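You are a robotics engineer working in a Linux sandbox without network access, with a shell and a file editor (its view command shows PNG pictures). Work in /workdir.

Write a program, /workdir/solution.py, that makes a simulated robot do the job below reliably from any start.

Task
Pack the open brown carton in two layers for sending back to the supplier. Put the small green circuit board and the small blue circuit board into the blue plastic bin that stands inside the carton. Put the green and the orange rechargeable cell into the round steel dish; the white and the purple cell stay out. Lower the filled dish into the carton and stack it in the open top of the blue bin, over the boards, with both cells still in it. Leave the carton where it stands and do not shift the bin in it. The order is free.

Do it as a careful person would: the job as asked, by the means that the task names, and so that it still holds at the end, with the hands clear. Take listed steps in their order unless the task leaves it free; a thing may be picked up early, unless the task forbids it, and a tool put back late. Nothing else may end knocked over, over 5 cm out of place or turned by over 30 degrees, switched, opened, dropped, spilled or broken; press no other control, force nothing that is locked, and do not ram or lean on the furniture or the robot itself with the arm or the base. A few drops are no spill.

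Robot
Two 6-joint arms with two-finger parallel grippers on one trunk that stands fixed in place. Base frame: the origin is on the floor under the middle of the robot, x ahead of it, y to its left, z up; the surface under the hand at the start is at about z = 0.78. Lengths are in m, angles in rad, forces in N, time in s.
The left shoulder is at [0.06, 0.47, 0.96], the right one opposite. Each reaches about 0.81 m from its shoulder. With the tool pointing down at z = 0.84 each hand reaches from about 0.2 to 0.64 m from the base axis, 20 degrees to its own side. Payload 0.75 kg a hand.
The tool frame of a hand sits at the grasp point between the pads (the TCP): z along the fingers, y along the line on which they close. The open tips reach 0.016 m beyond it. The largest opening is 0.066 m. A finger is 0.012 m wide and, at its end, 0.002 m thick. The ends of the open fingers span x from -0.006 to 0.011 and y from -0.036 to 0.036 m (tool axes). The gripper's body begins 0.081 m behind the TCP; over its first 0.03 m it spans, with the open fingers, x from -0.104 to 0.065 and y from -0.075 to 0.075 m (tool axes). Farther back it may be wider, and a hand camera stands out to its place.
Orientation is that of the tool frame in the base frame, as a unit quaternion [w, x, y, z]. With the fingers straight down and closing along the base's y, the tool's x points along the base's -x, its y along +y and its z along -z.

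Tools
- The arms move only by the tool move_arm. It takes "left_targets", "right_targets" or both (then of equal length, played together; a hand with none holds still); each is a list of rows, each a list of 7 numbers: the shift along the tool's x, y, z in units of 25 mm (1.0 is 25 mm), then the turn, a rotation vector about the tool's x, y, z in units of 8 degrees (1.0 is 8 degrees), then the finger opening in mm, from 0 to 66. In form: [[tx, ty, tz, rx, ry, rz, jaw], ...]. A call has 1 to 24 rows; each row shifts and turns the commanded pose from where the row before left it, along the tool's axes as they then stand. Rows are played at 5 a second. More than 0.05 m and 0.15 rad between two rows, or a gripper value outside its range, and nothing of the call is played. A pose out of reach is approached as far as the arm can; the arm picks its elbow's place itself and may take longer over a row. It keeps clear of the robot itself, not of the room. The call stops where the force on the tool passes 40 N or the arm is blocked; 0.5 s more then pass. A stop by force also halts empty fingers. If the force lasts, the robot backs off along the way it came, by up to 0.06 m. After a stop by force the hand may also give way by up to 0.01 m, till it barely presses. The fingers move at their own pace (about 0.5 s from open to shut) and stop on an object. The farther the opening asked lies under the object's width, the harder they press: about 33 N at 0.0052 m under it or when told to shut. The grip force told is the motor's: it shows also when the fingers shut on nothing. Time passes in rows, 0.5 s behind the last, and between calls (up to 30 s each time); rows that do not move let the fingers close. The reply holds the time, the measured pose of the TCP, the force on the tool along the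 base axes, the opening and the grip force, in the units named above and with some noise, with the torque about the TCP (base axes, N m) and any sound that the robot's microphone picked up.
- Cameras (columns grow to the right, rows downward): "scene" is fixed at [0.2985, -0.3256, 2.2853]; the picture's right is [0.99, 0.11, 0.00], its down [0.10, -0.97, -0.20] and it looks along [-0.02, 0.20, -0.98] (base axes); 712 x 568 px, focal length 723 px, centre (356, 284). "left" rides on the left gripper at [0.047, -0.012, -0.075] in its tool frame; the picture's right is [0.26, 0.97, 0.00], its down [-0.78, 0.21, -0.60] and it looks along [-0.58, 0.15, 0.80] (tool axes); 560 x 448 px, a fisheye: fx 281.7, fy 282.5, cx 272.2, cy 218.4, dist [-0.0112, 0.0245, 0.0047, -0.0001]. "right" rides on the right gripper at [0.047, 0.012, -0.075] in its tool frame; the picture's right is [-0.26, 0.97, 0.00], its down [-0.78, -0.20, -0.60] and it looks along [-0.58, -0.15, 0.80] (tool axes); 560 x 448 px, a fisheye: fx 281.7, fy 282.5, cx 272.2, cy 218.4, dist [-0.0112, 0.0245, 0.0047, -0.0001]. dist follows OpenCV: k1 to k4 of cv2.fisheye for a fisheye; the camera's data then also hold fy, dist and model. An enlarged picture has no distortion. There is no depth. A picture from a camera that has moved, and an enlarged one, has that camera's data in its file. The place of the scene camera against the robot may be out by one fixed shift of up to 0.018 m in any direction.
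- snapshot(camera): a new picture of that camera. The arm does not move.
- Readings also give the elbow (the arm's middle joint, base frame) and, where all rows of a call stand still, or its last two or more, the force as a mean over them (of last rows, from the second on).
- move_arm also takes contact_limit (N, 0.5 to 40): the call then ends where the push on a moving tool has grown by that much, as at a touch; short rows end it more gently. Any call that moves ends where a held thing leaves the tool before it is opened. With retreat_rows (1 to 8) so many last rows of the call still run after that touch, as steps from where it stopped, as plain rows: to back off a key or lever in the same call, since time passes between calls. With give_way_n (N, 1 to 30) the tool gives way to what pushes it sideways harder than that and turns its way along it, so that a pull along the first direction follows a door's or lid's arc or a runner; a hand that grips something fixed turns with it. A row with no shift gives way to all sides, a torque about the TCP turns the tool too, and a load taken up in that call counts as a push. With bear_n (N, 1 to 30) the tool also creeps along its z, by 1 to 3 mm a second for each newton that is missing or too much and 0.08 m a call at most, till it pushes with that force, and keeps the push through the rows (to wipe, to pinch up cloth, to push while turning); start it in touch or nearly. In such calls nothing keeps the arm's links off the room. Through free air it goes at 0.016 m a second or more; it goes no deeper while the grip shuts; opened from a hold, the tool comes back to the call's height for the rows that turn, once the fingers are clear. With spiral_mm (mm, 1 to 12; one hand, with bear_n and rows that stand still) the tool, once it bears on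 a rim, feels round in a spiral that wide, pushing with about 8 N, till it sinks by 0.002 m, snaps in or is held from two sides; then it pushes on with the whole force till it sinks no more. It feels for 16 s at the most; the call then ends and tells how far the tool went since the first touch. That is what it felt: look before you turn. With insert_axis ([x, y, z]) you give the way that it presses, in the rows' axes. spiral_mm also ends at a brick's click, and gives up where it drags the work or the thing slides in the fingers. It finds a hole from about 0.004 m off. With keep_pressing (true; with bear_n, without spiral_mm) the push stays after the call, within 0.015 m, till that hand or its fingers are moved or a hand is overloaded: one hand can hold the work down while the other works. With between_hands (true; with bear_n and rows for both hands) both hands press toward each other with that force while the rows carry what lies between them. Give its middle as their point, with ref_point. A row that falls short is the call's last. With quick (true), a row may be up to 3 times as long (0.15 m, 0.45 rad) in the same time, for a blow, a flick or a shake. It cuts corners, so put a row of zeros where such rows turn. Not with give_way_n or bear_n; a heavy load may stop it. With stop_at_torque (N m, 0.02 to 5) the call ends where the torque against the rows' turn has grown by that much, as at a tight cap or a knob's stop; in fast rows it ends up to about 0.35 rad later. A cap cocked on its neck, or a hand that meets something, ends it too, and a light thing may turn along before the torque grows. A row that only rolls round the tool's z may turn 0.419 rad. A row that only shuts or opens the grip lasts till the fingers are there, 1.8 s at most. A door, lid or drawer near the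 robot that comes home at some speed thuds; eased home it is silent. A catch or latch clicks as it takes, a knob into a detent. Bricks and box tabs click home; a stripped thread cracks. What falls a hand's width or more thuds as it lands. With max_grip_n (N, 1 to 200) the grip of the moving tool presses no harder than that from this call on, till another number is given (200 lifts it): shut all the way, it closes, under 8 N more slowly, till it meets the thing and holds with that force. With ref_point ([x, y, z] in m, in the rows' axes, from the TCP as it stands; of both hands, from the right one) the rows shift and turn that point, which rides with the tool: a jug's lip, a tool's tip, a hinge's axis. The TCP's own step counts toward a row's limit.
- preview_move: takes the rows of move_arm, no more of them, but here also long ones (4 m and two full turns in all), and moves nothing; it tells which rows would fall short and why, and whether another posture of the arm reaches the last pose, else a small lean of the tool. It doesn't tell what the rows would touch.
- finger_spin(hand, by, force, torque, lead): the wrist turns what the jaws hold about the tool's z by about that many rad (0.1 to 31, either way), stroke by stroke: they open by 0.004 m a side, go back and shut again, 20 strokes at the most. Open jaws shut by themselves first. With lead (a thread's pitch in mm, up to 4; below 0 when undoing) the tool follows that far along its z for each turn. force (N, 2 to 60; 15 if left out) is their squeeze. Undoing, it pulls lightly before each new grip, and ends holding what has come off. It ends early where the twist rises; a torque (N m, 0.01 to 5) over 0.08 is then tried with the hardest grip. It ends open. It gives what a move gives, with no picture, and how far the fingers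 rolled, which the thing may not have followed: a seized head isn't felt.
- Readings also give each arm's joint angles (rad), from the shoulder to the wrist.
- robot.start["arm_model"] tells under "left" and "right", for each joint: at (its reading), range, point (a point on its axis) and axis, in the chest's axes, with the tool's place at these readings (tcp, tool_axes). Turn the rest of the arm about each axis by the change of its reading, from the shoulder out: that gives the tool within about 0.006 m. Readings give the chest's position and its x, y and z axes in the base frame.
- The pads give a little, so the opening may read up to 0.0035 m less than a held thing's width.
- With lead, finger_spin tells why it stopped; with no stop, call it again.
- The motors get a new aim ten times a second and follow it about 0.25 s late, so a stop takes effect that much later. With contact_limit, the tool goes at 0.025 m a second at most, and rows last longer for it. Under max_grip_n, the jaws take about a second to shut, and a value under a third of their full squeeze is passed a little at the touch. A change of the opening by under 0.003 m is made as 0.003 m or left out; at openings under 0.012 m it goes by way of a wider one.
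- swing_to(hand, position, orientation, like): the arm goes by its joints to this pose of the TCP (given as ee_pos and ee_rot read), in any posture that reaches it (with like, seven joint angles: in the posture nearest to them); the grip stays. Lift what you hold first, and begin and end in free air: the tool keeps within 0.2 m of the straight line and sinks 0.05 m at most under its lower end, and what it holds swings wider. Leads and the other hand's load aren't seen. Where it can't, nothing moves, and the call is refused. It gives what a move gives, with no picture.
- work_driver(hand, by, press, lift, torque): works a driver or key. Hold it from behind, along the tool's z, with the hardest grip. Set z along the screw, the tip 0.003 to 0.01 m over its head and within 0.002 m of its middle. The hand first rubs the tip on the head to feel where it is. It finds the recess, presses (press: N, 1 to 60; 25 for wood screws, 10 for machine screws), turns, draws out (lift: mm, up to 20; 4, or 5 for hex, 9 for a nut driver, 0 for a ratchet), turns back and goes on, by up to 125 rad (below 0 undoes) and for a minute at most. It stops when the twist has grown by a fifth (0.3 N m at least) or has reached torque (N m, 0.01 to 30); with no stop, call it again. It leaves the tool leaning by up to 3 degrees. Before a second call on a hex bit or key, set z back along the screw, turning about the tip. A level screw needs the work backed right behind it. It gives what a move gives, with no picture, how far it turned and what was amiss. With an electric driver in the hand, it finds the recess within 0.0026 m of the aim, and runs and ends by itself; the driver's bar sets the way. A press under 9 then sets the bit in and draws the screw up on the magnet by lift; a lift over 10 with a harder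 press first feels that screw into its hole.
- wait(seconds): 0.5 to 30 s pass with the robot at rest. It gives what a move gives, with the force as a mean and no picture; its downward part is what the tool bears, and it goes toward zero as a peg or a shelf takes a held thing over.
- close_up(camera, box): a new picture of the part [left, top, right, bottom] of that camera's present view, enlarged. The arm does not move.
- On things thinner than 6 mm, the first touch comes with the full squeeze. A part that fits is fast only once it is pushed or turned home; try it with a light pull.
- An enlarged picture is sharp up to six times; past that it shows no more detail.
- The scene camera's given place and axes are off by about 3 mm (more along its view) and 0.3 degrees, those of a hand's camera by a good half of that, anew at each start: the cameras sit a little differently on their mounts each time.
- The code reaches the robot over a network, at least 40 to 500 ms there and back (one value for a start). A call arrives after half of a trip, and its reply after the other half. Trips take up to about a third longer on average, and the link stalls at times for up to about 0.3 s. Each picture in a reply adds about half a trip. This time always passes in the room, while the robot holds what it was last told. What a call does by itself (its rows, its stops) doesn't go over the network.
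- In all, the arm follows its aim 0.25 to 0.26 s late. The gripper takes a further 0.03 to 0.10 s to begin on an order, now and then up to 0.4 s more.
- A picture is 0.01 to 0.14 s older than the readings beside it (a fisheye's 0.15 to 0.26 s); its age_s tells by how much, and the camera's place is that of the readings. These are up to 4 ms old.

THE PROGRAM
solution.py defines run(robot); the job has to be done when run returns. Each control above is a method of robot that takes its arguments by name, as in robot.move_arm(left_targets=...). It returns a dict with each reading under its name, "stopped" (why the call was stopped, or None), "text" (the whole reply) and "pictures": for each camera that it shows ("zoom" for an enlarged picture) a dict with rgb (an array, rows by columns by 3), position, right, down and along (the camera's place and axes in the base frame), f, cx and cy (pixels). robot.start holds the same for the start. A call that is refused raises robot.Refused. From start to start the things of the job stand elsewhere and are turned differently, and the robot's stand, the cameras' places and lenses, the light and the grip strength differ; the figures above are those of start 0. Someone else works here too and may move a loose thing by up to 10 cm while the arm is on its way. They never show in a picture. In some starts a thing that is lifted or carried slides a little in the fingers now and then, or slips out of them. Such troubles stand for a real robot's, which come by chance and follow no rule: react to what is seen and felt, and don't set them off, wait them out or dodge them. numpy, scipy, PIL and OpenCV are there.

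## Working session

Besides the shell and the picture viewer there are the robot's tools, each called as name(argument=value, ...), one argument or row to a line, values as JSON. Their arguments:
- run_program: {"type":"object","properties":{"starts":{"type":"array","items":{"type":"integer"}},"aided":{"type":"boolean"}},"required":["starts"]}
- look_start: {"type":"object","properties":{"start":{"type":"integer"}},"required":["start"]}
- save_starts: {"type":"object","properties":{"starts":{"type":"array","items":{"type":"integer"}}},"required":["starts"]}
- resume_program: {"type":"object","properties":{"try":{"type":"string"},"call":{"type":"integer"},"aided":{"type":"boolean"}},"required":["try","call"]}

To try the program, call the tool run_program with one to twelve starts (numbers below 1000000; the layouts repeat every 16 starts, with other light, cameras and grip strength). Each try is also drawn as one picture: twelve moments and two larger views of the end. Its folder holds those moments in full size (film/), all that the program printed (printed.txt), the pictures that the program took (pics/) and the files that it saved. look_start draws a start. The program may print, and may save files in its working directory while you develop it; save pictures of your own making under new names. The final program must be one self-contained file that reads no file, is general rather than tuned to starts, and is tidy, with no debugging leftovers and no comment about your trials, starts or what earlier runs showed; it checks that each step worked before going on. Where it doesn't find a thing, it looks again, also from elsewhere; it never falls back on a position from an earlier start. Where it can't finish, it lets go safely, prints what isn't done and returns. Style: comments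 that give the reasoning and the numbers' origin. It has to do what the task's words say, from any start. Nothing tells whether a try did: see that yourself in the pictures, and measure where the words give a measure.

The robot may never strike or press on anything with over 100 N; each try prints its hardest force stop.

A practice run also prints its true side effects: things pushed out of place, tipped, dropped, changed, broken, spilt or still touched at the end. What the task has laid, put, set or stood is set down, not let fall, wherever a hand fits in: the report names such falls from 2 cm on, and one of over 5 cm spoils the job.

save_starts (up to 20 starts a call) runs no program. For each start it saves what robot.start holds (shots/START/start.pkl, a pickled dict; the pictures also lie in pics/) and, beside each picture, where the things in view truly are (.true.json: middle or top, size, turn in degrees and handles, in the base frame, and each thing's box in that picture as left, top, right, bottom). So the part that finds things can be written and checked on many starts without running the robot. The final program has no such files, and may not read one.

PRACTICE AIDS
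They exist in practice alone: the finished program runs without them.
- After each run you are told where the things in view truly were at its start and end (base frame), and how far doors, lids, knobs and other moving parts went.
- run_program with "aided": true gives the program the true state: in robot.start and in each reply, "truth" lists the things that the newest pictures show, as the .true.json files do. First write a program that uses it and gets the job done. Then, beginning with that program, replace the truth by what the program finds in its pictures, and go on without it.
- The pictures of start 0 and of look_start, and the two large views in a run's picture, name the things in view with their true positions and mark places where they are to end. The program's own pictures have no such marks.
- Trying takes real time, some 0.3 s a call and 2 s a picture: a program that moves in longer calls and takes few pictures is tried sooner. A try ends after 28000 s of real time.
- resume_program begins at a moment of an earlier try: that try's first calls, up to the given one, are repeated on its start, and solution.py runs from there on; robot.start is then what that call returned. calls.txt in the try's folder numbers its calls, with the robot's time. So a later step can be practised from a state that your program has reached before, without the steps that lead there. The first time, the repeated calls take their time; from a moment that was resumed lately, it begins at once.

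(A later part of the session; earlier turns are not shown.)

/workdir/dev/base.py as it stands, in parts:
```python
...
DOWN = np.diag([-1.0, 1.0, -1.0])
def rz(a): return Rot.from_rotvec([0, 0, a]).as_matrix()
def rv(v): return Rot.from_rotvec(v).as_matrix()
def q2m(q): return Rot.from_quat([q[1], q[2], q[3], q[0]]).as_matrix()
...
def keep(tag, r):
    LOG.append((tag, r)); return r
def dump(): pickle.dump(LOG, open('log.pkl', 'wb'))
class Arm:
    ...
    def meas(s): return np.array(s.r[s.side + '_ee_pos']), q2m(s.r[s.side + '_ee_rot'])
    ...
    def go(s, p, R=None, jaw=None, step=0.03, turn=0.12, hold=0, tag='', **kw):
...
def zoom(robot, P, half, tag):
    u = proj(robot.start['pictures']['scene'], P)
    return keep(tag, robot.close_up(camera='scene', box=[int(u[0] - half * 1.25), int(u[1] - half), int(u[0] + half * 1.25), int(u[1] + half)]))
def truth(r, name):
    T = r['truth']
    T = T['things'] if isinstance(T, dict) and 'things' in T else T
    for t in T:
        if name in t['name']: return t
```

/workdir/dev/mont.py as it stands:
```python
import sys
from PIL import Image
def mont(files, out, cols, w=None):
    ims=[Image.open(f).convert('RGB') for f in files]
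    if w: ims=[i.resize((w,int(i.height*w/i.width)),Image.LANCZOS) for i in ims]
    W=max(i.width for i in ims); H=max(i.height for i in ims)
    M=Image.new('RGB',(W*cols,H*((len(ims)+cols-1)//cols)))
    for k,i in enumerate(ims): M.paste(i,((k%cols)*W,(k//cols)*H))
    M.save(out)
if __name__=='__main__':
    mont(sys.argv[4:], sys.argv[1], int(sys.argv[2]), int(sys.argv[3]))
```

View /tmp/m0.png

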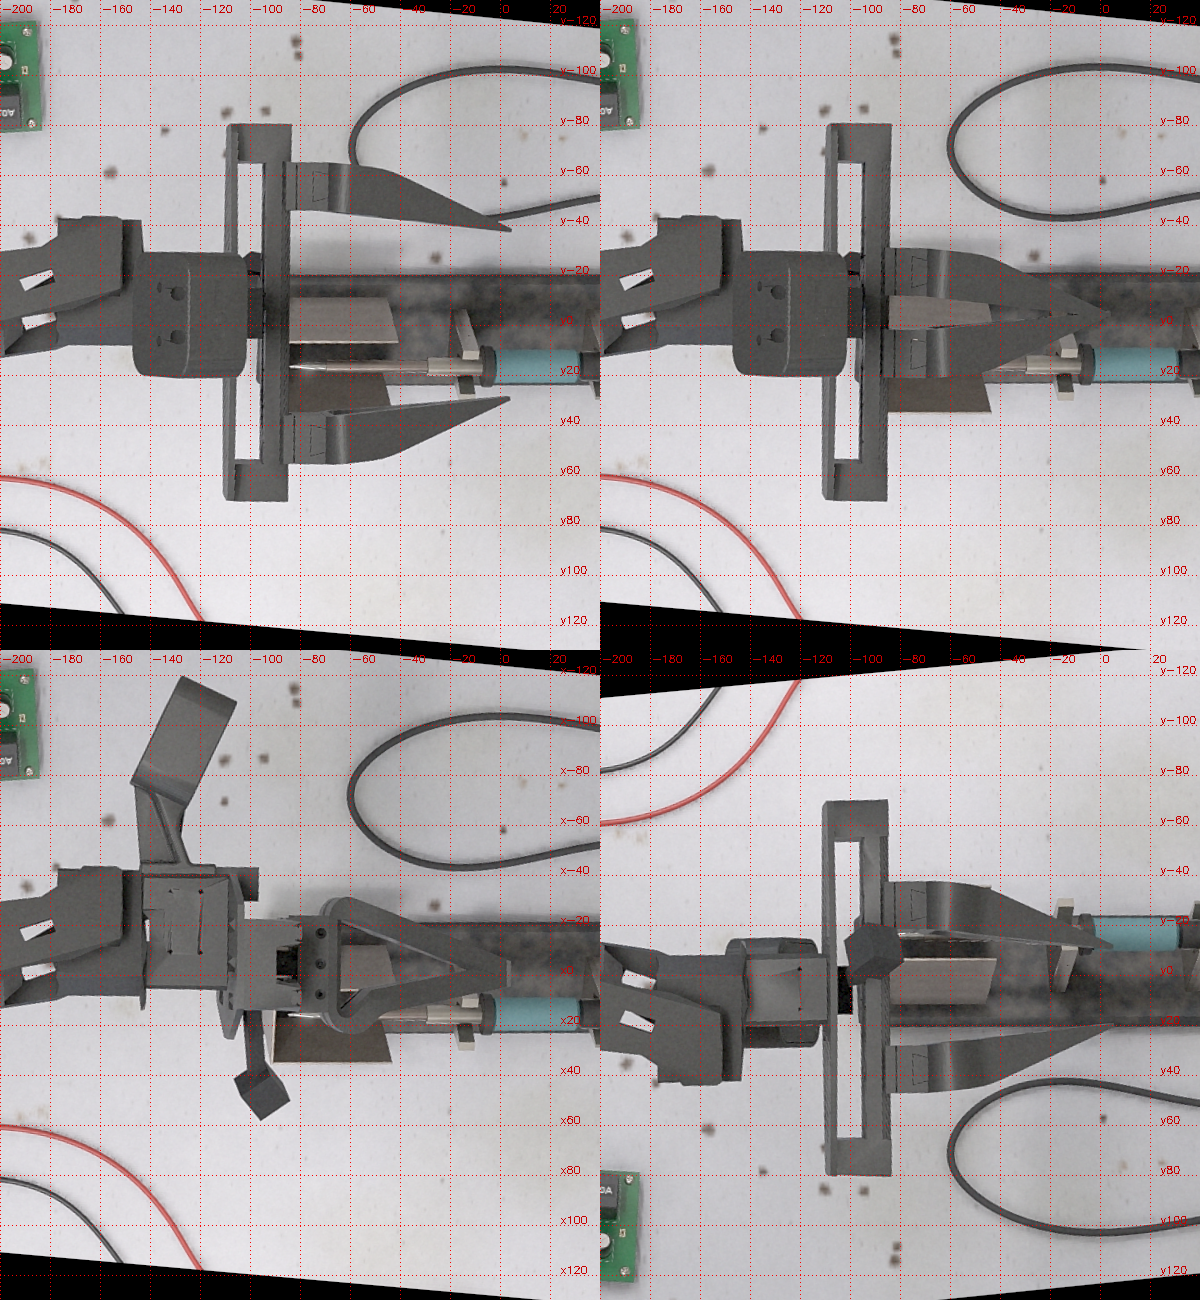

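```bash
cd /workdir; cat >> dev/base.py <<'EOF'
def project(pic, P):
    d = np.asarray(P, float) - pic['position']
    x, y, z = d @ pic['right'], d @ pic['down'], d @ pic['along']
    if 'dist' in pic:
        r = np.hypot(x, y) + 1e-12; t = np.arctan2(r, z); k = pic['dist']
        s = t * (1 + k[0] * t**2 + k[1] * t**4 + k[2] * t**6 + k[3] * t**8) / r
        return np.stack([pic['cx'] + pic['f'] * x * s, pic['cy'] + pic['fy'] * y * s], -1)
    return np.stack([pic['cx'] + pic['f'] * x / z, pic['cy'] + pic['f'] * y / z], -1)
def ray(pic, uv):
    uv = np.asarray(uv, float)
    x, y = (uv[..., 0] - pic['cx']) / pic['f'], (uv[..., 1] - pic['cy']) / pic.get('fy', pic['f'])
    z = np.ones_like(x)
    if 'dist' in pic:
        r = np.hypot(x, y) + 1e-12; t = r.copy(); k = pic['dist']
        for _ in range(12): t = r / (1 + k[0] * t**2 + k[1] * t**4 + k[2] * t**6 + k[3] * t**8)
        x, y, z = x / r * np.sin(t), y / r * np.sin(t), np.cos(t)
    d = x[..., None] * pic['right'] + y[..., None] * pic['down'] + z[..., None] * pic['along']
    return d / np.linalg.norm(d, axis=-1, keepdims=True)
def onz(pic, uv, z):
    d = ray(pic, uv); return pic['position'] + d * ((z - pic['position'][2]) / d[..., 2:3])
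EOF
cat > dev/a3.py <<'EOF'
exec(open('/workdir/dev/base.py').read())
from scipy.optimize import least_squares
log=pickle.load(open('/workdir/runs/002_start0/log.pkl','rb'))
Z=[];
for tag,r in log:
    if 'left_ee_pos' in r: last=r
    if 'zoom' in r.get('pictures',{}): Z.append((tag,r['pictures']['zoom'],last))
def fit(pic,uv,P):
    C=np.array([pic['right'],pic['down'],pic['along']]).T
    def mk(x):
        q=dict(pic); M=rv(x[3:])@C; q.update(position=pic['position']+x[:3],right=M[:,0],down=M[:,1],along=M[:,2]); return q
    s=least_squares(lambda x:np.r_[(project(mk(x),P)-uv).ravel(),x*[30,30,30,3,3,3]],np.zeros(6)); return mk(s.x),s.x,s.fun[:-6]
cor=np.array([[-.045,.03,0],[.045,.03,0],[.045,-.03,0],[-.045,-.03,0]])
Rb=rz(np.radians(-4)); o=np.array([.314,.347,.787])
s,x,f=fit(Z[1][1],np.array([[833-712,150],[1208-712,209],[1169-712,445],[790-712,384]]),cor@Rb.T+o); print(x,f)
h,x,f=fit(Z[4][1],np.array([[1013-560,730-560],[878-560,1032-560],[696-560,987-560],[761-560,627-560]]),cor@Rb.T+o); print(x[:3],np.degrees(x[3:]),f)
def tri(a,ua,b,ub):
    da,db=ray(a,ua),ray(b,ub); t=np.linalg.lstsq(np.c_[da,-db],b['position']-a['position'],rcond=None)[0]
    A,B=a['position']+t[0]*da,b['position']+t[1]*db; return ((A+B)/2-o)@Rb*1000,np.linalg.norm(A-B)*1000
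for ua,ub in [((1055,194),(899,952)),((1163,210),(867,1028)),((1153,285),(807,1013)),((1046,268),(830,934)),((1109,352),(755,970)),((926,361),(755,801)),((1033,378),(735,904))]:
    print(tri(s,np.array(ua)-[712,0],h,np.array(ub)-[560,560]))
# finger tips in the tool frame
pic,last=Z[4][1],Z[4][2]; p=np.array(last['left_ee_pos']); R=q2m(last['left_ee_rot']); c=R.T@(pic['position']-p); print('cam',c)
for uv,y in [((672,881),-.033),((669,930),-.033),((997,964),.033),((976,1003),.033)]:
    d=R.T@ray(pic,np.array(uv)-560.); print(c+d*(y-c[1])/d[1])
# bin and dish, from the scene close-ups
b=Z[0][1]
car=np.array([[-.132,.1135,0],[.132,.1135,0],[.132,-.1135,0],[-.132,-.1135,0]])@rz(np.radians(-3)).T+[.34,0,.96]
uv=np.array([[120,51],[577,91],[552,473],[81,431]]); print((onz(b,uv,.96)-[.34,0,.96])@rz(np.radians(-3)))
b,x,f=fit(b,uv,car); print(x,f)
Rn=rz(np.radians(4))
print((onz(b,np.array([[130,145],[541,159],[537,424],[125,406],[531,175],[519,175],[300,151],[300,155]]),.909)-[.34,-.001,0])@Rn)
print((onz(b,np.array([[503,226],[140,212]]),.789)-[.34,-.001,0])@Rn)
d=Z[3][1]; print(onz(d,np.array([[798-712,845-568],[1240-712,848-568],[1020-712,622-568],[1020-712,1072-568]]),.822)); print(onz(d,np.array([[838-712,845-568],[1203-712,848-568],[1020-712,660-568],[1020-712,1034-568]]),.795))
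EOF
python3 dev/a3.py
```

```text
[ 0.0149  0.0001  0.0106 -0.001   0.0013 -0.0066] [-0.4747 -0.2809  0.2857  0.385  -0.1748 -0.2653  0.3653  0.1616]
[0.0037 0.0013 0.0025] [ 2.3984  1.7588 -1.0294] [ 0.2861 -0.5647 -0.9024  0.0419  0.2425  0.2175  0.1444  0.3332]
(array([ 9.1045, 20.6972, 15.6792]), np.float64(0.4517014661076865))
(array([34.6016, 20.9931, 15.5843]), np.float64(0.37864620345221384))
(array([35.2926,  2.8017, 14.2522]), np.float64(0.6453603004015767))
(array([ 9.8777,  1.998 , 15.2082]), np.float64(0.07717710813511285))
(array([ 27.7049, -14.2875,  11.2207]), np.float64(0.26728540670958))
(array([-14.1888, -23.4895,  10.4325]), np.float64(0.09610252163669264))
(array([ 11.1816, -23.2307,  10.0363]), np.float64(0.10127219592385721))
cam [ 0.0471 -0.0127 -0.0753]
[ 0.0103 -0.033   0.0139]
[ 0.0003 -0.033   0.0142]
[0.0089 0.033  0.0165]
[-0.0013  0.033   0.0168]
[[-0.1472  0.0939  0.    ]
 [ 0.0994  0.1106  0.    ]
 [ 0.1136 -0.0976  0.    ]
 [-0.1328 -0.1145  0.    ]]
[-0.0085 -0.0844  0.0761  0.0458  0.0015 -0.0675] [ 1.3737 -0.3534 -1.2703 -0.9232  0.4267  0.8447 -0.5292  0.4155]
[[-0.1147  0.0892  0.909 ]
 [ 0.1295  0.0731  0.909 ]
 [ 0.1172 -0.0881  0.909 ]
 [-0.1212 -0.0701  0.909 ]
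 [ 0.123   0.0633  0.909 ]
 [ 0.1158  0.0635  0.909 ]
 [-0.0136  0.0824  0.909 ]
 [-0.0137  0.0799  0.909 ]]
[[ 0.1196  0.0682  0.789 ]
 [-0.1123  0.0847  0.789 ]]
[[ 0.1806 -0.3197  0.822 ]
 [ 0.3284 -0.3049  0.822 ]
 [ 0.2465 -0.238   0.822 ]
 [ 0.2631 -0.3854  0.822 ]]
[[ 0.1921 -0.3182  0.795 ]
 [ 0.3163 -0.3059  0.795 ]
 [ 0.247  -0.2493  0.795 ]
 [ 0.261  -0.3741  0.795 ]]
```

```bash
cd /workdir; sed -i 's/car=np.array(.*/car=np.array([[-.125,.105,0],[.125,.105,0],[.125,-.105,0],[-.125,-.105,0]])@rz(np.radians(1)).T+[.34,0,.96]/' dev/a3.py; python3 dev/a3.py | tail -19 | head -11
cat >> dev/base.py <<'EOF'
def pose(yaw, lean=(0, 0)): return rv([-lean[1], lean[0], 0]) @ rz(yaw) @ DOWN
def settle(A, p, R=None, n=3, tol=0.001, tag='settle', quiet=True):
    R = A.R if R is None else R
    for i in range(n):
        mp, mR = A.meas(); e = np.asarray(p) - mp
        if np.linalg.norm(e) < tol: break
        A.go(A.p + e, R @ mR.T @ A.R, hold=1, tag=tag)
def show(robot, *names, cam='scene'):
    r = keep('show', robot.snapshot(camera=cam))
    for n in names:
        t = truth(r, n); print('   TRUE', n, t and (t['centre'], t['yaw'], t['tilt'], t['foot_top_z']))
    return r
EOF
cat > dev/e3.py <<'EOF'
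def run(robot):
    keep('start', robot.start)
    L, R = Arm(robot, 'left'), Arm(robot, 'right')
    try:
        R.go([0.25, -0.5, 1.08], DOWN, tag='away')
        L.go([0.3, 0.35, 1.1], DOWN, tag='away')
        t = truth(show(robot), 'green relay'); a = np.radians(t['yaw'])
        rel = np.array(t['centre']) + rz(a) @ [0.0222, 0.0116, 0]
        G = pose(a - np.pi / 2)
        g = np.array([rel[0], rel[1], 0.793 + 0.016]) - G @ [0.004, 0, 0]
        L.go(g + [0, 0, 0.04], G, jaw=45, hold=1); settle(L, g + [0, 0, 0.04], G)
        keep('zl', robot.close_up(camera='left', box=[150, 30, 400, 230]))
        L.go(L.p - [0, 0, 0.04], hold=1); settle(L, g, G)
        keep('zl', robot.close_up(camera='left', box=[150, 60, 400, 260]))
        L.go(L.p, jaw=0, hold=3, tag='close'); show(robot, 'green relay', cam='left')
        L.go(L.p + [0, 0, 0.03], hold=1, tag='lift'); show(robot, 'green relay', cam='left')
        L.go([g[0], g[1], 1.02], hold=1, tag='lift'); show(robot, 'green relay', cam='left')
        P = pose(np.radians(2))
        c = np.array([0.34 - 0.03, -0.001 + 0.008, 1.02])
        L.go(c, P, hold=1, tag='over'); settle(L, c, P); show(robot, 'green relay', cam='left')
        for z in (0.93, 0.86):
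            c[2] = z; L.go(L.p + c - L.meas()[0], hold=1, tag='in'); settle(L, c, P); show(robot, 'green relay', 'bin', 'carton', cam='left')
        for i in range(12):
            r = L.go(L.p - [0, 0, 0.005], hold=2, tag='down'); print('   meas', L.meas()[0], r['left_mean force']); show(robot, 'green relay', cam='left')
            if r['left_mean force'][2] > 17: break
        L.go(L.p, jaw=40, hold=3, tag='open'); show(robot, 'green relay', 'bin', 'carton', cam='left')
        L.go([L.p[0], L.p[1], 1.05], tag='up'); L.go([0.3, 0.35, 1.1], DOWN, tag='away')
        show(robot, 'green relay', 'bin', 'carton')
    finally:
        dump()
EOF
cat dev/base.py dev/e3.py > solution.py
```

```text
[ 0.0071  0.0175  0.0186 -0.0148 -0.007   0.0004] [-0.5232  0.1108  0.2986  0.3181  0.0988 -0.1287  0.123  -0.298 ]
[[-0.1134  0.0736  0.909 ]
 [ 0.1175  0.0743  0.909 ]
 [ 0.1173 -0.0763  0.909 ]
 [-0.1096 -0.0749  0.909 ]
 [ 0.112   0.0649  0.909 ]
 [ 0.1053  0.0646  0.909 ]
 [-0.0179  0.0738  0.909 ]
 [-0.0178  0.0715  0.909 ]]
[[ 0.1099  0.064   0.789 ]
 [-0.1104  0.0643  0.789 ]]
```

run_program(
  starts=[0],
  aided=true,
)

```text
start 0: the program ran to its end; ended at 49 s after 50 calls; force stops 0; side effects: none; picture: runs/004_start0/film.png
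truly, at the start (base frame, m): green relay board middle [0.314, 0.347, 0.791], turned -4.0 degrees; repair bin middle [0.34, -0.001, 0.846], turned -86.0 degrees; burnt blue relay board middle [0.329, 0.251, 0.791], turned -24.0 degrees; green rechargeable cell middle [0.43, -0.322, 0.787], turned 18.0 degrees; screw dish top [0.271, -0.313, 0.794], turned -88.0 degrees; orange rechargeable cell middle [0.44, -0.437, 0.787], turned 31.0 degrees; steel parts dish middle [0.271, -0.313, 0.801], turned -88.0 degrees; open carton middle [0.34, 0.0, 0.87], turned -3.0 degrees; large blue capacitor middle [0.53, 0.17, 0.822], turned -90.0 degrees; power transistor middle [0.506, 0.02, 0.782], turned -90.0 degrees; yellow capacitor discharger middle [0.541, 0.085, 0.788], turned -90.0 degrees; white rechargeable cell middle [0.58, -0.29, 0.787], turned -90.0 degrees; flux brush middle [0.495, -0.453, 0.784], turned -90.0 degrees; power transistor middle [0.536, 0.02, 0.782], turned -90.0 degrees; purple rechargeable cell middle [0.58, -0.33, 0.787], turned -90.0 degrees; power transistor middle [0.566, 0.02, 0.782], turned -90.0 degrees
truly, at the end (base frame, m): green relay board middle [0.33, -0.01, 0.799], turned 93.0 degrees; repair bin middle [0.34, -0.002, 0.846], turned -86.0 degrees; burnt blue relay board middle [0.329, 0.251, 0.791], turned -24.0 degrees; green rechargeable cell middle [0.43, -0.322, 0.787], turned 18.0 degrees; screw dish top [0.271, -0.313, 0.794], turned -88.0 degrees; orange rechargeable cell middle [0.44, -0.437, 0.787], turned 31.0 degrees; steel parts dish middle [0.271, -0.313, 0.801], turned -88.0 degrees; flux brush middle [0.495, -0.453, 0.784], turned -90.0 degrees; large blue capacitor middle [0.53, 0.17, 0.822], turned -90.0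 degrees; soldering iron stand middle [0.575, 0.49, 0.808], turned -90.0 degrees; open carton middle [0.34, 0.0, 0.87], turned -3.0 degrees; soldering iron middle [0.586, 0.49, 0.823], turned -90.0 degrees; sponge middle [0.59, -0.45, 0.796]
truly, parts that move: test fan rotor turns from 0 (shut) to 360 (open) degrees: 0 at the start, 0 to 0 on the way, 0 at the end
24  0.27] F [1.1, -2.9, 5.6] open 0.025 33.2 stop None []
   meas [0.3116 0.0055 0.855 ] [1.37, -3.33, 5.54]
   TRUE green relay ([0.329, -0.009, 0.836], 93.0, 5, [0.82, 0.851])
down left t=35.6 cmd [0.3115 0.0085 0.8399] err [ 0.7 -3.1  9.9] rot [-0.68 -0.24  0.27] F [1.1, -2.3, 4.7] open 0.025 32.7 stop None []
   meas [0.3122 0.0054 0.8498] [1.12, -3.81, 5.23]
   TRUE green relay ([0.329, -0.009, 0.831], 93.0, 5, [0.815, 0.846])
down left t=36.8 cmd [0.3115 0.0085 0.8349] err [ 0.6 -3.5  9.8] rot [-0.68 -0.24  0.27] F [1.7, -2.8, 6.1] open 0.025 33.2 stop None []
   meas [0.3121 0.005  0.8447] [1.47, -3.43, 5.33]
   TRUE green relay ([0.33, -0.009, 0.825], 93.0, 5, [0.81, 0.841])
down left t=38.1 cmd [0.3115 0.0085 0.8299] err [ 0.9 -3.6  9.4] rot [-0.68 -0.24  0.27] F [1.2, -2.7, 5.2] open 0.025 33.1 stop None []
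   meas [0.3124 0.0049 0.8393] [1.81, -3.08, 5.28]
   TRUE green relay ([0.329, -0.009, 0.82], 93.0, 5, [0.805, 0.835])
down left t=39.4 cmd [0.3115 0.0085 0.8249] err [ 0.6 -3.1  9. ] rot [-0.68 -0.24  0.27] F [1.8, -2.8, 5.0] open 0.025 32.8 stop None []
   meas [0.3121 0.0054 0.8339] [1.72, -3.15, 5.59]
   TRUE green relay ([0.329, -0.009, 0.815], 93.0, 5, [0.8, 0.83])
down left t=40.7 cmd [0.3115 0.0085 0.8199] err [ 0.9 -3.2 13.4] rot [-0.68 -0.36  0.27] F [-4.5, 9.4, 11.4] open 0.025 33.1 stop None []
   meas [0.3124 0.0053 0.8333] [-4.33, 8.28, 11.04]
   TRUE green relay ([0.329, -0.009, 0.814], 93.0, 5, [0.799, 0.829])
down left t=42.0 cmd [0.3115 0.0085 0.8149] err [ 1.4 -3.7 18.3] rot [-0.79 -0.48  0.27] F [0.3, -0.5, 20.4] open 0.025 32.7 stop None []
   meas [0.3129 0.0048 0.8332] [-2.36, 3.77, 18.48]
   TRUE green relay ([0.33, -0.009, 0.814], 93.0, 5, [0.799, 0.83])
open left t=43.5 cmd [0.3115 0.0085 0.8149] err [ 1.7 -4.1 18.8] rot [-0.9  -0.59  0.27] F [-0.6, -1.8, 20.5] open 0.04 0.1 stop None []
   TRUE green relay ([0.33, -0.009, 0.799], 93.0, 0, [0.788, 0.81])
   TRUE bin ([0.34, -0.002, 0.846], -86.0, 0, [0.784, 0.909])
   TRUE carton ([0.34, 0.0, 0.87], -3.0, 0, [0.78, 0.96])
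up left t=45.8 cmd [0.3115 0.0085 1.05  ] err [-0.3 -0.9  6.6] rot [-0.91 -0.48  0.15] F [-11.2, 20.0, -8.8] open 0.04 0.1 stop None []
away left t=48.9 cmd [0.3  0.35 1.1 ] err [ 2.5 -2.4  0.6] rot [-0.46  0.57  0.34] F [12.6, -7.5, 6.2] open 0.04 0.1 stop None []
   TRUE green relay ([0.33, -0.01, 0.799], 93.0, 0, [0.788, 0.81])
   TRUE bin ([0.34, -0.002, 0.846], -86.0, 0, [0.784, 0.909])
   TRUE carton ([0.34, 0.0, 0.87], -3.0, 0, [0.78, 0.96])
```

```bash
cd /workdir/runs/004_start0; grep -E "TRUE|^close|^lift|^over|^in " printed.txt | head -16 | cut -c1-150; cd pics; ls *.png | tr '\n' ' '; F=($(ls *_left.png)); python3 ../../../dev/mont.py /tmp/m1.png 3 480 ${F[1]} ${F[3]} ${F[4]} ${F[5]} ${F[6]} ${F[-1]}
```

```text
close left t=12.6 cmd [0.3365 0.3586 0.8035] err [-0.2521 -6.0658  5.    ] rot [-1.16 -0.61 -0.02] F [2.6, -0.5, 9.8] open 0.025 33.1 stop None []
   TRUE green relay ([0.313, 0.347, 0.791], -4.0, 0, [0.78, 0.802])
lift left t=13.9 cmd [0.3365 0.3586 0.8335] err [-7.7521 -2.3658 -8.2   ] rot [-0.19  1.55 -0.  ] F [-0.3, -1.2, -12.4] open 0.025 32.5 stop None []
   TRUE green relay ([0.306, 0.351, 0.808], -3.0, 2, [0.795, 0.821])
lift left t=16.2 cmd [0.3367 0.353  1.02  ] err [-3.6761  0.5671 -6.8   ] rot [-0.27  1.47  0.07] F [2.5, 0.0, -10.4] open 0.025 33.1 stop None []
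   TRUE green relay ([0.312, 0.35, 0.995], -2.0, 2, [0.982, 1.008])
over left t=19.9 cmd [0.31  0.007 1.02 ] err [-2.4  4.2  3.2] rot [-0.57 -0.24 -0.17] F [-13.3, 26.2, -12.3] open 0.025 33.4 stop None []
   TRUE green relay ([0.33, -0.009, 0.992], 94.0, 5, [0.976, 1.008])
in left t=24.3 cmd [0.3096 0.0067 0.9327] err [ -0.    2.  -15.3] rot [1.7  0.94 0.14] F [14.4, -25.3, 0.4] open 0.025 32.8 stop None []
   TRUE green relay ([0.327, -0.007, 0.91], 94.0, 5, [0.895, 0.926])
   TRUE bin ([0.34, -0.001, 0.846], -86.0, 0, [0.784, 0.909])
   TRUE carton ([0.34, 0.0, 0.87], -3.0, 0, [0.78, 0.96])
in left t=28.8 cmd [0.3091 0.0072 0.8742] err [ 0.3 -1.5  9.6] rot [-0.79 -0.58  0.32] F [1.0, -2.6, 5.5] open 0.025 33.4 stop None []
   TRUE green relay ([0.327, -0.008, 0.84], 93.0, 5, [0.825, 0.855])
   TRUE bin ([0.34, -0.001, 0.846], -86.0, 0, [0.784, 0.909])
   TRUE carton ([0.34, 0.0, 0.87], -3.0, 0, [0.78, 0.96])
000_left.png 000_right.png 000_scene.png 003_scene.png 006_zoom.png 009_zoom.png 011_left.png 013_left.png 016_left.png 022_left.png 028_left.png 033_left.png 036_left.png 038_left.png 040_left.png 042_left.png 045_left.png 047_left.png 049_left.png 051_left.png 054_left.png 058_scene.png 
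```

View /tmp/m1.png

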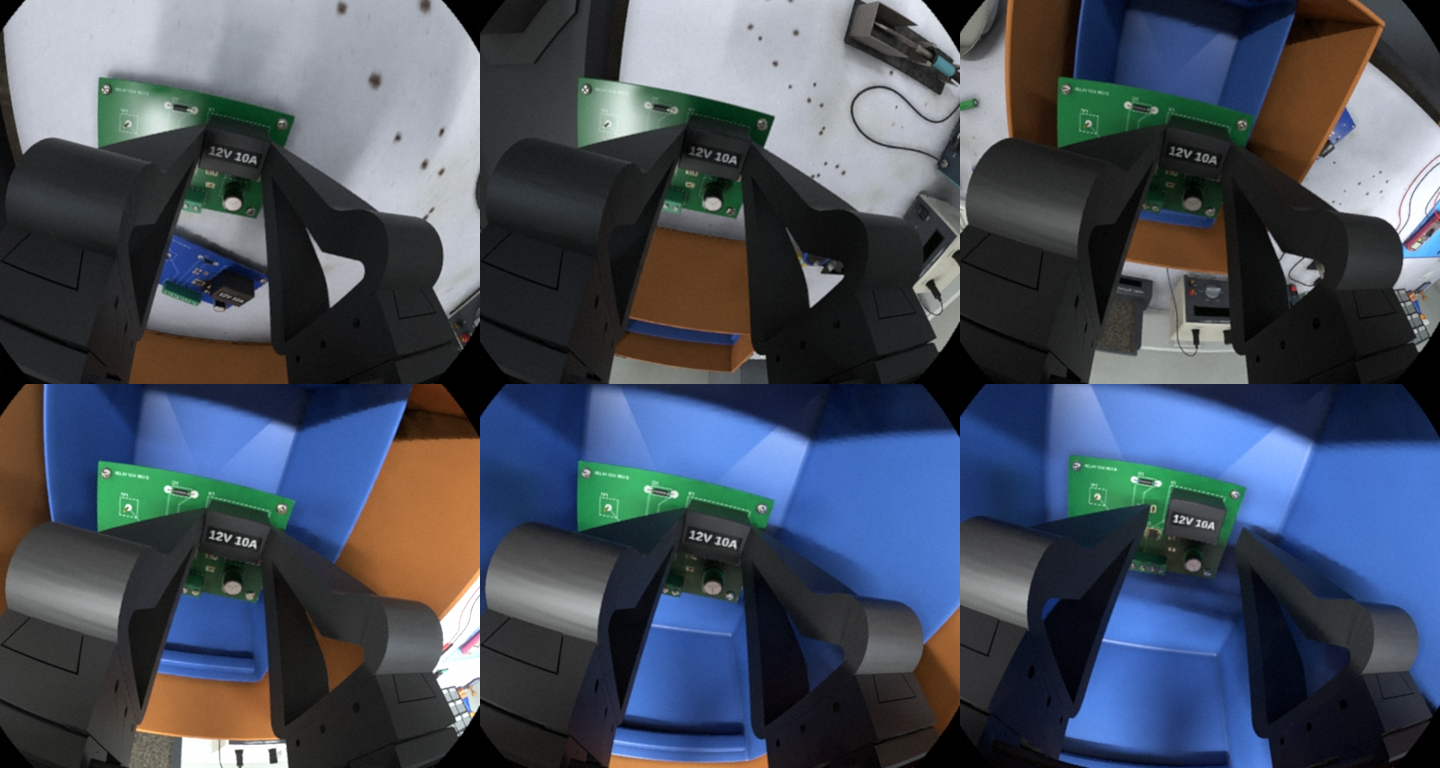

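```bash
cd /workdir; cat >> dev/base.py <<'EOF'
import builtins
_f = open('log.txt', 'w')
def print(*a, **k): builtins.print(*a, file=_f, flush=True)
def u(a): return np.array([np.cos(a), np.sin(a), 0])
EOF
cat > dev/e4.py <<'EOF'
LAM = np.radians(20)
def run(robot):
    keep('start', robot.start)
    L, R = Arm(robot, 'left'), Arm(robot, 'right')
    try:
        L.go([0.25, 0.5, 1.1], DOWN, tag='away')
        R.go([0.35, -0.35, 1.0], DOWN, tag='away')
        for name, off in (('green rech', 0.012), ('orange rech', -0.012)):
            t = truth(show(robot, cam='right'), name) or truth(show(robot), name); a = np.radians(t['yaw'])
            G = pose(a + np.pi / 2 - np.pi * round((a + np.pi / 2) / np.pi))
            g = np.array(t['centre']); g[2] = 0.78 + 0.017; g -= G @ [0.004, 0, 0]
            R.go(g + [0, 0, 0.1], G, jaw=40); R.go(g + [0, 0, 0.04], hold=1)
            t = truth(show(robot, cam='right'), name); g = np.array(t['centre']); g[2] = 0.78 + 0.017; g -= G @ [0.004, 0, 0]
            settle(R, g + [0, 0, 0.04], G)
            keep('zl', robot.close_up(camera='right', box=[150, 30, 400, 230]))
            R.go(R.p - [0, 0, 0.04], hold=1); settle(R, g, G)
            R.go(R.p, jaw=0, hold=3, tag='close'); show(robot, name, cam='right')
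            R.go(R.p + [0, 0, 0.08], hold=1, tag='lift'); show(robot, name, cam='right')
            d = np.array(truth(show(robot), 'steel')['centre'])
            P = pose(np.radians(-60 + 90 + 60)); p = d + u(np.radians(180)) * off; p[2] = 0.88
            R.go(p, P, hold=1); show(robot, name, 'steel', cam='right')
            p[2] = 0.813; R.go(p, P, hold=1); settle(R, p, P); show(robot, name, 'steel', cam='right')
            R.go(R.p, jaw=22, hold=3, tag='open'); show(robot, name, 'steel', cam='right')
            R.go(R.p + [0, 0, 0.15], hold=1); show(robot, name, 'steel', cam='right')
        d = np.array(truth(show(robot), 'steel')['centre'])
        az = np.radians(-60); G = pose(az + np.pi / 2, u(az) * LAM)
        g = d + u(az) * 0.0735; g[2] = 0.821; g -= G @ [0.004, 0, 0]
        R.go(g - G[:, 2] * 0.1, G, jaw=30); R.go(g - G[:, 2] * 0.04, hold=1); settle(R, g - G[:, 2] * 0.04, G); show(robot, 'steel', cam='right')
        R.go(R.p + G[:, 2] * 0.04, hold=1); settle(R, g, G); show(robot, 'steel', cam='right')
        R.go(R.p, jaw=0, hold=4, tag='close'); show(robot, 'steel', 'green rech', 'orange rech', cam='right')
        R.go(R.p + [0, 0, 0.04], step=0.01, hold=2, tag='lift'); show(robot, 'steel', 'green rech', 'orange rech', cam='right')
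        R.go([g[0], g[1], 1.05], step=0.015, hold=2, tag='lift'); show(robot, 'steel', 'green rech', 'orange rech', cam='right')
        az = np.radians(-155); P = pose(az + np.pi / 2, u(az) * LAM)
        R.go([0.28, -0.25, 1.05], P, step=0.015, turn=0.07, hold=2, tag='turn'); show(robot, 'steel', 'green rech', 'orange rech', cam='right')
        goal = np.array([0.355, 0.0, 0]); p = goal + u(az) * 0.0735; p[2] = 1.05
        R.go(p, P, step=0.015, hold=2, tag='over')
        for z in (1.0, 0.97, 0.95, 0.94):
            t = truth(show(robot, 'steel', 'green rech', 'orange rech', cam='right'), 'steel'); e = goal - t['centre']; e[2] = z - R.meas()[0][2]
            R.go(R.p + e, step=0.01, hold=2, tag='in')
        for i in range(12):
            t = truth(show(robot, 'steel', 'bin', cam='right'), 'steel'); e = (goal - t['centre']) * 0.5; e[2] = -0.005
            r = R.go(R.p + e, hold=3, tag='down'); print('   meas', R.meas()[0], r['right_mean force'])
            if r['right_mean force'][2] > 12: break
        show(robot, 'steel', 'green rech', 'orange rech', 'bin', 'carton', cam='right'); zoom(robot, [0.34, 0, 0.9], 80, 'zbin')
        R.go(R.p, jaw=14, hold=5, tag='open'); show(robot, 'steel', 'green rech', 'orange rech', 'bin', 'carton', cam='right')
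        R.go(R.p - P[:, 2] * 0.04, step=0.01, tag='out'); R.go(R.p + [0, 0, 0.08], tag='up'); show(robot, 'steel', 'green rech', 'orange rech', 'bin', 'carton', cam='right')
        R.go([0.3, -0.35, 1.1], DOWN, tag='away'); robot.wait(seconds=5)
        show(robot, 'steel', 'green rech', 'orange rech', 'bin', 'carton'); zoom(robot, [0.34, 0, 0.9], 80, 'zbin')
    finally:
        dump()
EOF
cat dev/base.py dev/e4.py > solution.py
```

```text
(no output)
```

run_program(
  starts=[0],
  aided=true,
)

```text
start 0: the program ran to its end; ended at 124 s after 113 calls; force stops 0; side effects: none; picture: runs/005_start0/film.png
truly, at the start (base frame, m): green relay board middle [0.314, 0.347, 0.791], turned -4.0 degrees; repair bin middle [0.34, -0.001, 0.846], turned -86.0 degrees; burnt blue relay board middle [0.329, 0.251, 0.791], turned -24.0 degrees; green rechargeable cell middle [0.43, -0.322, 0.787], turned 18.0 degrees; screw dish top [0.271, -0.313, 0.794], turned -88.0 degrees; orange rechargeable cell middle [0.44, -0.437, 0.787], turned 31.0 degrees; steel parts dish middle [0.271, -0.313, 0.801], turned -88.0 degrees; open carton middle [0.34, 0.0, 0.87], turned -3.0 degrees; large blue capacitor middle [0.53, 0.17, 0.822], turned -90.0 degrees; power transistor middle [0.506, 0.02, 0.782], turned -90.0 degrees; yellow capacitor discharger middle [0.541, 0.085, 0.788], turned -90.0 degrees; white rechargeable cell middle [0.58, -0.29, 0.787], turned -90.0 degrees; flux brush middle [0.495, -0.453, 0.784], turned -90.0 degrees; power transistor middle [0.536, 0.02, 0.782], turned -90.0 degrees; purple rechargeable cell middle [0.58, -0.33, 0.787], turned -90.0 degrees; power transistor middle [0.566, 0.02, 0.782], turned -90.0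 degrees
truly, at the end (base frame, m): green relay board middle [0.314, 0.347, 0.791], turned -4.0 degrees; repair bin middle [0.341, 0.0, 0.846], turned -86.0 degrees; burnt blue relay board middle [0.329, 0.251, 0.791], turned -24.0 degrees; green rechargeable cell middle [0.349, 0.049, 0.895], turned 96.0 degrees; screw dish top [0.355, 0.001, 0.888], turned -171.0 degrees; orange rechargeable cell middle [0.342, 0.034, 0.895], turned 98.0 degrees; steel parts dish middle [0.355, 0.001, 0.895], turned -171.0 degrees; red probe lead middle [0.337, 0.684, 0.787]; flux brush middle [0.495, -0.453, 0.784], turned -90.0 degrees; black probe lead middle [0.36, 0.711, 0.79]; purple rechargeable cell middle [0.58, -0.33, 0.787], turned -90.0 degrees; white rechargeable cell middle [0.58, -0.29, 0.787], turned -90.0 degrees; sponge middle [0.59, -0.45, 0.796]; open carton middle [0.341, 0.001, 0.87], turned -3.0 degrees; soldering iron stand middle [0.575, 0.49, 0.808], turned -90.0 degrees
truly, parts that move: preheater dial turns from 0 (shut) to 140 (open) degrees: 0 at the start, 0 to 0 on the way, 0 at the end; charger spring contact slides from 0 (shut) to 4 (open) mm: -0 at the start, -0 to -0 on the way, -0 at the end
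```

```bash
cd /workdir/runs/005_start0; grep -vE "^settle|^ right" log.txt | sed -E 's/ right t=[0-9.]+ cmd//; s/rot \[[^]]*\]//; s/stop None \[\]//; s/   TRUE//; s/, \[0\.[0-9]+, 0\.[0-9]+\]\)//; s/ +/ /g' | tail -n +27 | cut -c1-130 | tr '\n' ';' | sed 's/;\([a-z]\)/\n\1/g'; cd pics; F=($(ls *_right.png)); Z=($(ls *_zoom.png)); python3 ../../../dev/mont.py /tmp/m1.png 3 520 ${F[-18]} ${F[-15]} ${F[-10]} ${F[-3]} ${Z[-2]} ${Z[-1]}
```

```text
 orange rech ([0.267, -0.317, 0.801], 5.0, 110; steel ([0.271, -0.313, 0.801], -87.0, 0; steel ([0.271, -0.313, 0.801], -87.0, 0; steel ([0.271, -0.313, 0.801], -87.0, 0
close [ 0.3106 -0.377 0.8174] err [0.0801 4.3138 2.7369] F [-1.2, 2.4, 3.9] open 0.0038 33.0 ; steel ([0.262, -0.32, 0.804], -75.0, 5; green rech ([0.213, -0.333, 0.802], -166.0, 5; orange rech ([0.23, -0.335, 0.803], -165.0, 30
lift [ 0.3106 -0.377 0.8574] err [-4.2199 -0.7862 -6.7631] F [-0.4, 0.8, -14.9] open 0.0032 32.7 ; steel ([0.257, -0.329, 0.829], -73.0, 3; green rech ([0.208, -0.344, 0.827], -164.0, 6; orange rech ([0.224, -0.345, 0.828], -162.0, 43
lift [ 0.3112 -0.3747 1.05 ] err [ 1.5859 -1.7471 -9. ] F [1.3, -0.8, -12.5] open 0.0032 32.5 ; steel ([0.269, -0.327, 1.017], -76.0, 4, [0.989, 1.045]); green rech ([0.22, -0.339, 1.015], -167.0, 6, [1.006, 1.024]); orange rech ([0.235, -0.342, 1.016], -164.0, 47, [1.004, 1.027])
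turn [ 0.28 -0.25 1.05] err [-2.8 -2. -1.6] F [-4.7, -9.4, -11.0] open 0.0032 32.8 ; steel ([0.342, -0.21, 1.04], -170.0, 8, [1.004, 1.076]); green rech ([0.333, -0.16, 1.034], 98.0, 12, [1.024, 1.045]); orange rech ([0.329, -0.175, 1.035], 93.0, 51, [1.023, 1.047])
over [ 0.2884 -0.0311 1.05 ] err [-0.1864 -1.9376 -4.9 ] F [-6.6, -18.6, -11.9] open 0.0032 32.8 ; steel ([0.348, 0.013, 1.037], -171.0, 8, [1.001, 1.073]); green rech ([0.34, 0.063, 1.032], 98.0, 11, [1.021, 1.043]); orange rech ([0.336, 0.048, 1.033], 92.0, 50, [1.02, 1.045])
in [ 0.2954 -0.0441 1.0049] err [-0.7864 2.4624 -9. ] F [3.7, 10.6, 2.7] open 0.0032 33.0 ; steel ([0.353, 0.005, 0.987], -170.0, 9, [0.951, 1.024]); green rech ([0.345, 0.055, 0.981], 98.0, 12; orange rech ([0.341, 0.04, 0.982], 93.0, 51
in [ 0.2974 -0.0491 0.979 ] err [-0.4864 0.2624 -8.8 ] F [3.9, 11.5, 0.1] open 0.0032 33.0 ; steel ([0.355, -0.001, 0.961], -169.0, 9; green rech ([0.347, 0.049, 0.955], 99.0, 12; orange rech ([0.343, 0.034, 0.956], 93.0, 52
in [ 0.2974 -0.0481 0.9588] err [ 0.2136 -0.4376 -1. ] F [0.1, 1.5, 2.4] open 0.0032 32.8 ; steel ([0.356, 0.0, 0.95], -169.0, 8; green rech ([0.347, 0.05, 0.945], 99.0, 11; orange rech ([0.343, 0.035, 0.945], 93.0, 51
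in [ 0.2964 -0.0481 0.941 ] err [ 0.9136 -1.4376 -0.6 ] F [1.5, 2.4, 3.5] open 0.0032 33.2 ; steel ([0.355, -0.001, 0.932], -169.0, 8; bin ([0.34, -0.001, 0.846], -86.0, 0
down [ 0.2964 -0.0476 0.936 ] err [ 0.5136 -1.0376 -1.3 ] F [0.7, 0.5, 3.4] open 0.0032 32.6 ; meas [ 0.2969 -0.0486 0.9347] [0.99, 1.23, 3.22]; steel ([0.354, 0.0, 0.926], -169.0, 8; bin ([0.34, -0.001, 0.846], -86.0, 0
down [ 0.2969 -0.0476 0.931 ] err [ 0.3136 -0.0376 -0.2 ] F [1.3, 1.5, 3.1] open 0.0032 32.9 ; meas [ 0.2972 -0.0476 0.9308] [0.99, 1.98, 3.49]; steel ([0.354, 0.002, 0.922], -169.0, 8; bin ([0.34, -0.001, 0.846], -86.0, 0
down [ 0.2974 -0.0486 0.926 ] err [-0.9864 -0.3376 -0.8 ] F [-0.1, 2.5, 3.1] open 0.0032 32.8 ; meas [ 0.2964 -0.0489 0.9252] [0.28, 2.55, 3.28]; steel ([0.354, 0.001, 0.917], -169.0, 8; bin ([0.34, -0.001, 0.846], -86.0, 0
down [ 0.2979 -0.0491 0.921 ] err [-1.1864 -0.1376 -0.1 ] F [-0.1, 2.2, 3.3] open 0.0032 32.8 ; meas [ 0.2967 -0.0492 0.9209] [-0.01, 2.27, 3.45]; steel ([0.354, 0.001, 0.912], -169.0, 8; bin ([0.34, -0.001, 0.846], -86.0, 0
down [ 0.2984 -0.0496 0.916 ] err [-1.2864 -0.0376 0.8 ] F [1.0, 3.8, 2.2] open 0.0032 32.8 ; meas [ 0.2971 -0.0496 0.9168] [-0.31, 2.6, 4.32]; steel ([0.354, 0.0, 0.908], -169.0, 8; bin ([0.34, -0.001, 0.846], -86.0, 0
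down [ 0.2989 -0.0496 0.911 ] err [-1.8864 0.4624 4. ] F [1.0, 6.7, 12.4] open 0.0032 33.1 ; meas [ 0.297 -0.0491 0.915 ] [-0.17, 4.28, 11.31]; steel ([0.354, 0.001, 0.907], -169.0, 8; bin ([0.341, -0.001, 0.846], -86.0, 0
down [ 0.2994 -0.0501 0.906 ] err [-1.7864 1.5624 9.2 ] F [-0.7, 5.1, 17.5] open 0.0032 33.2 ; meas [ 0.2976 -0.0485 0.9152] [-0.76, 5.32, 17.18]; steel ([0.354, 0.002, 0.907], -168.0, 8; green rech ([0.344, 0.052, 0.903], 100.0, 11; orange rech ([0.34, 0.037, 0.903], 94.0, 50; bin ([0.341, 0.0, 0.846], -86.0, 0; carton ([0.341, 0.001, 0.869], -3.0, 0
open [ 0.2994 -0.0501 0.906 ] err [-1.6864 2.0624 9.4 ] F [-0.1, 6.4, 15.2] open 0.0144 0.0 ; steel ([0.355, 0.001, 0.895], -171.0, 1; green rech ([0.349, 0.049, 0.895], 96.0, 8; orange rech ([0.343, 0.033, 0.895], 98.0, 35; bin ([0.342, 0.0, 0.846], -86.0, 0; carton ([0.341, 0.001, 0.869], -3.0, 0
out [ 0.287 -0.0558 0.9436] err [ 2.3126 -0.5558 -15.5877] F [0.9, -0.4, -8.7] open 0.0144 0.1 
up [ 0.287 -0.0558 1.0236] err [ 2.7126 0.4442 -16.6877] F [0.7, -0.4, -8.0] open 0.0144 0.1 ; steel ([0.355, 0.001, 0.895], -171.0, 1; green rech ([0.349, 0.049, 0.895], 96.0, 9; orange rech ([0.342, 0.034, 0.895], 98.0, 37; bin ([0.341, 0.0, 0.846], -86.0, 0; carton ([0.341, 0.001, 0.87], -3.0, 0
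away [ 0.3 -0.35 1.1 ] err [ 1.5 4. -7.3] F [0.5, 0.8, -8.2] open 0.0144 0.1 ; steel ([0.355, 0.001, 0.895], -171.0, 1; green rech ([0.349, 0.049, 0.895], 96.0, 9; orange rech ([0.342, 0.034, 0.895], 98.0, 37; bin ([0.341, 0.0, 0.846], -86.0, 0; carton ([0.341, 0.001, 0.87], -3.0, 0;
```

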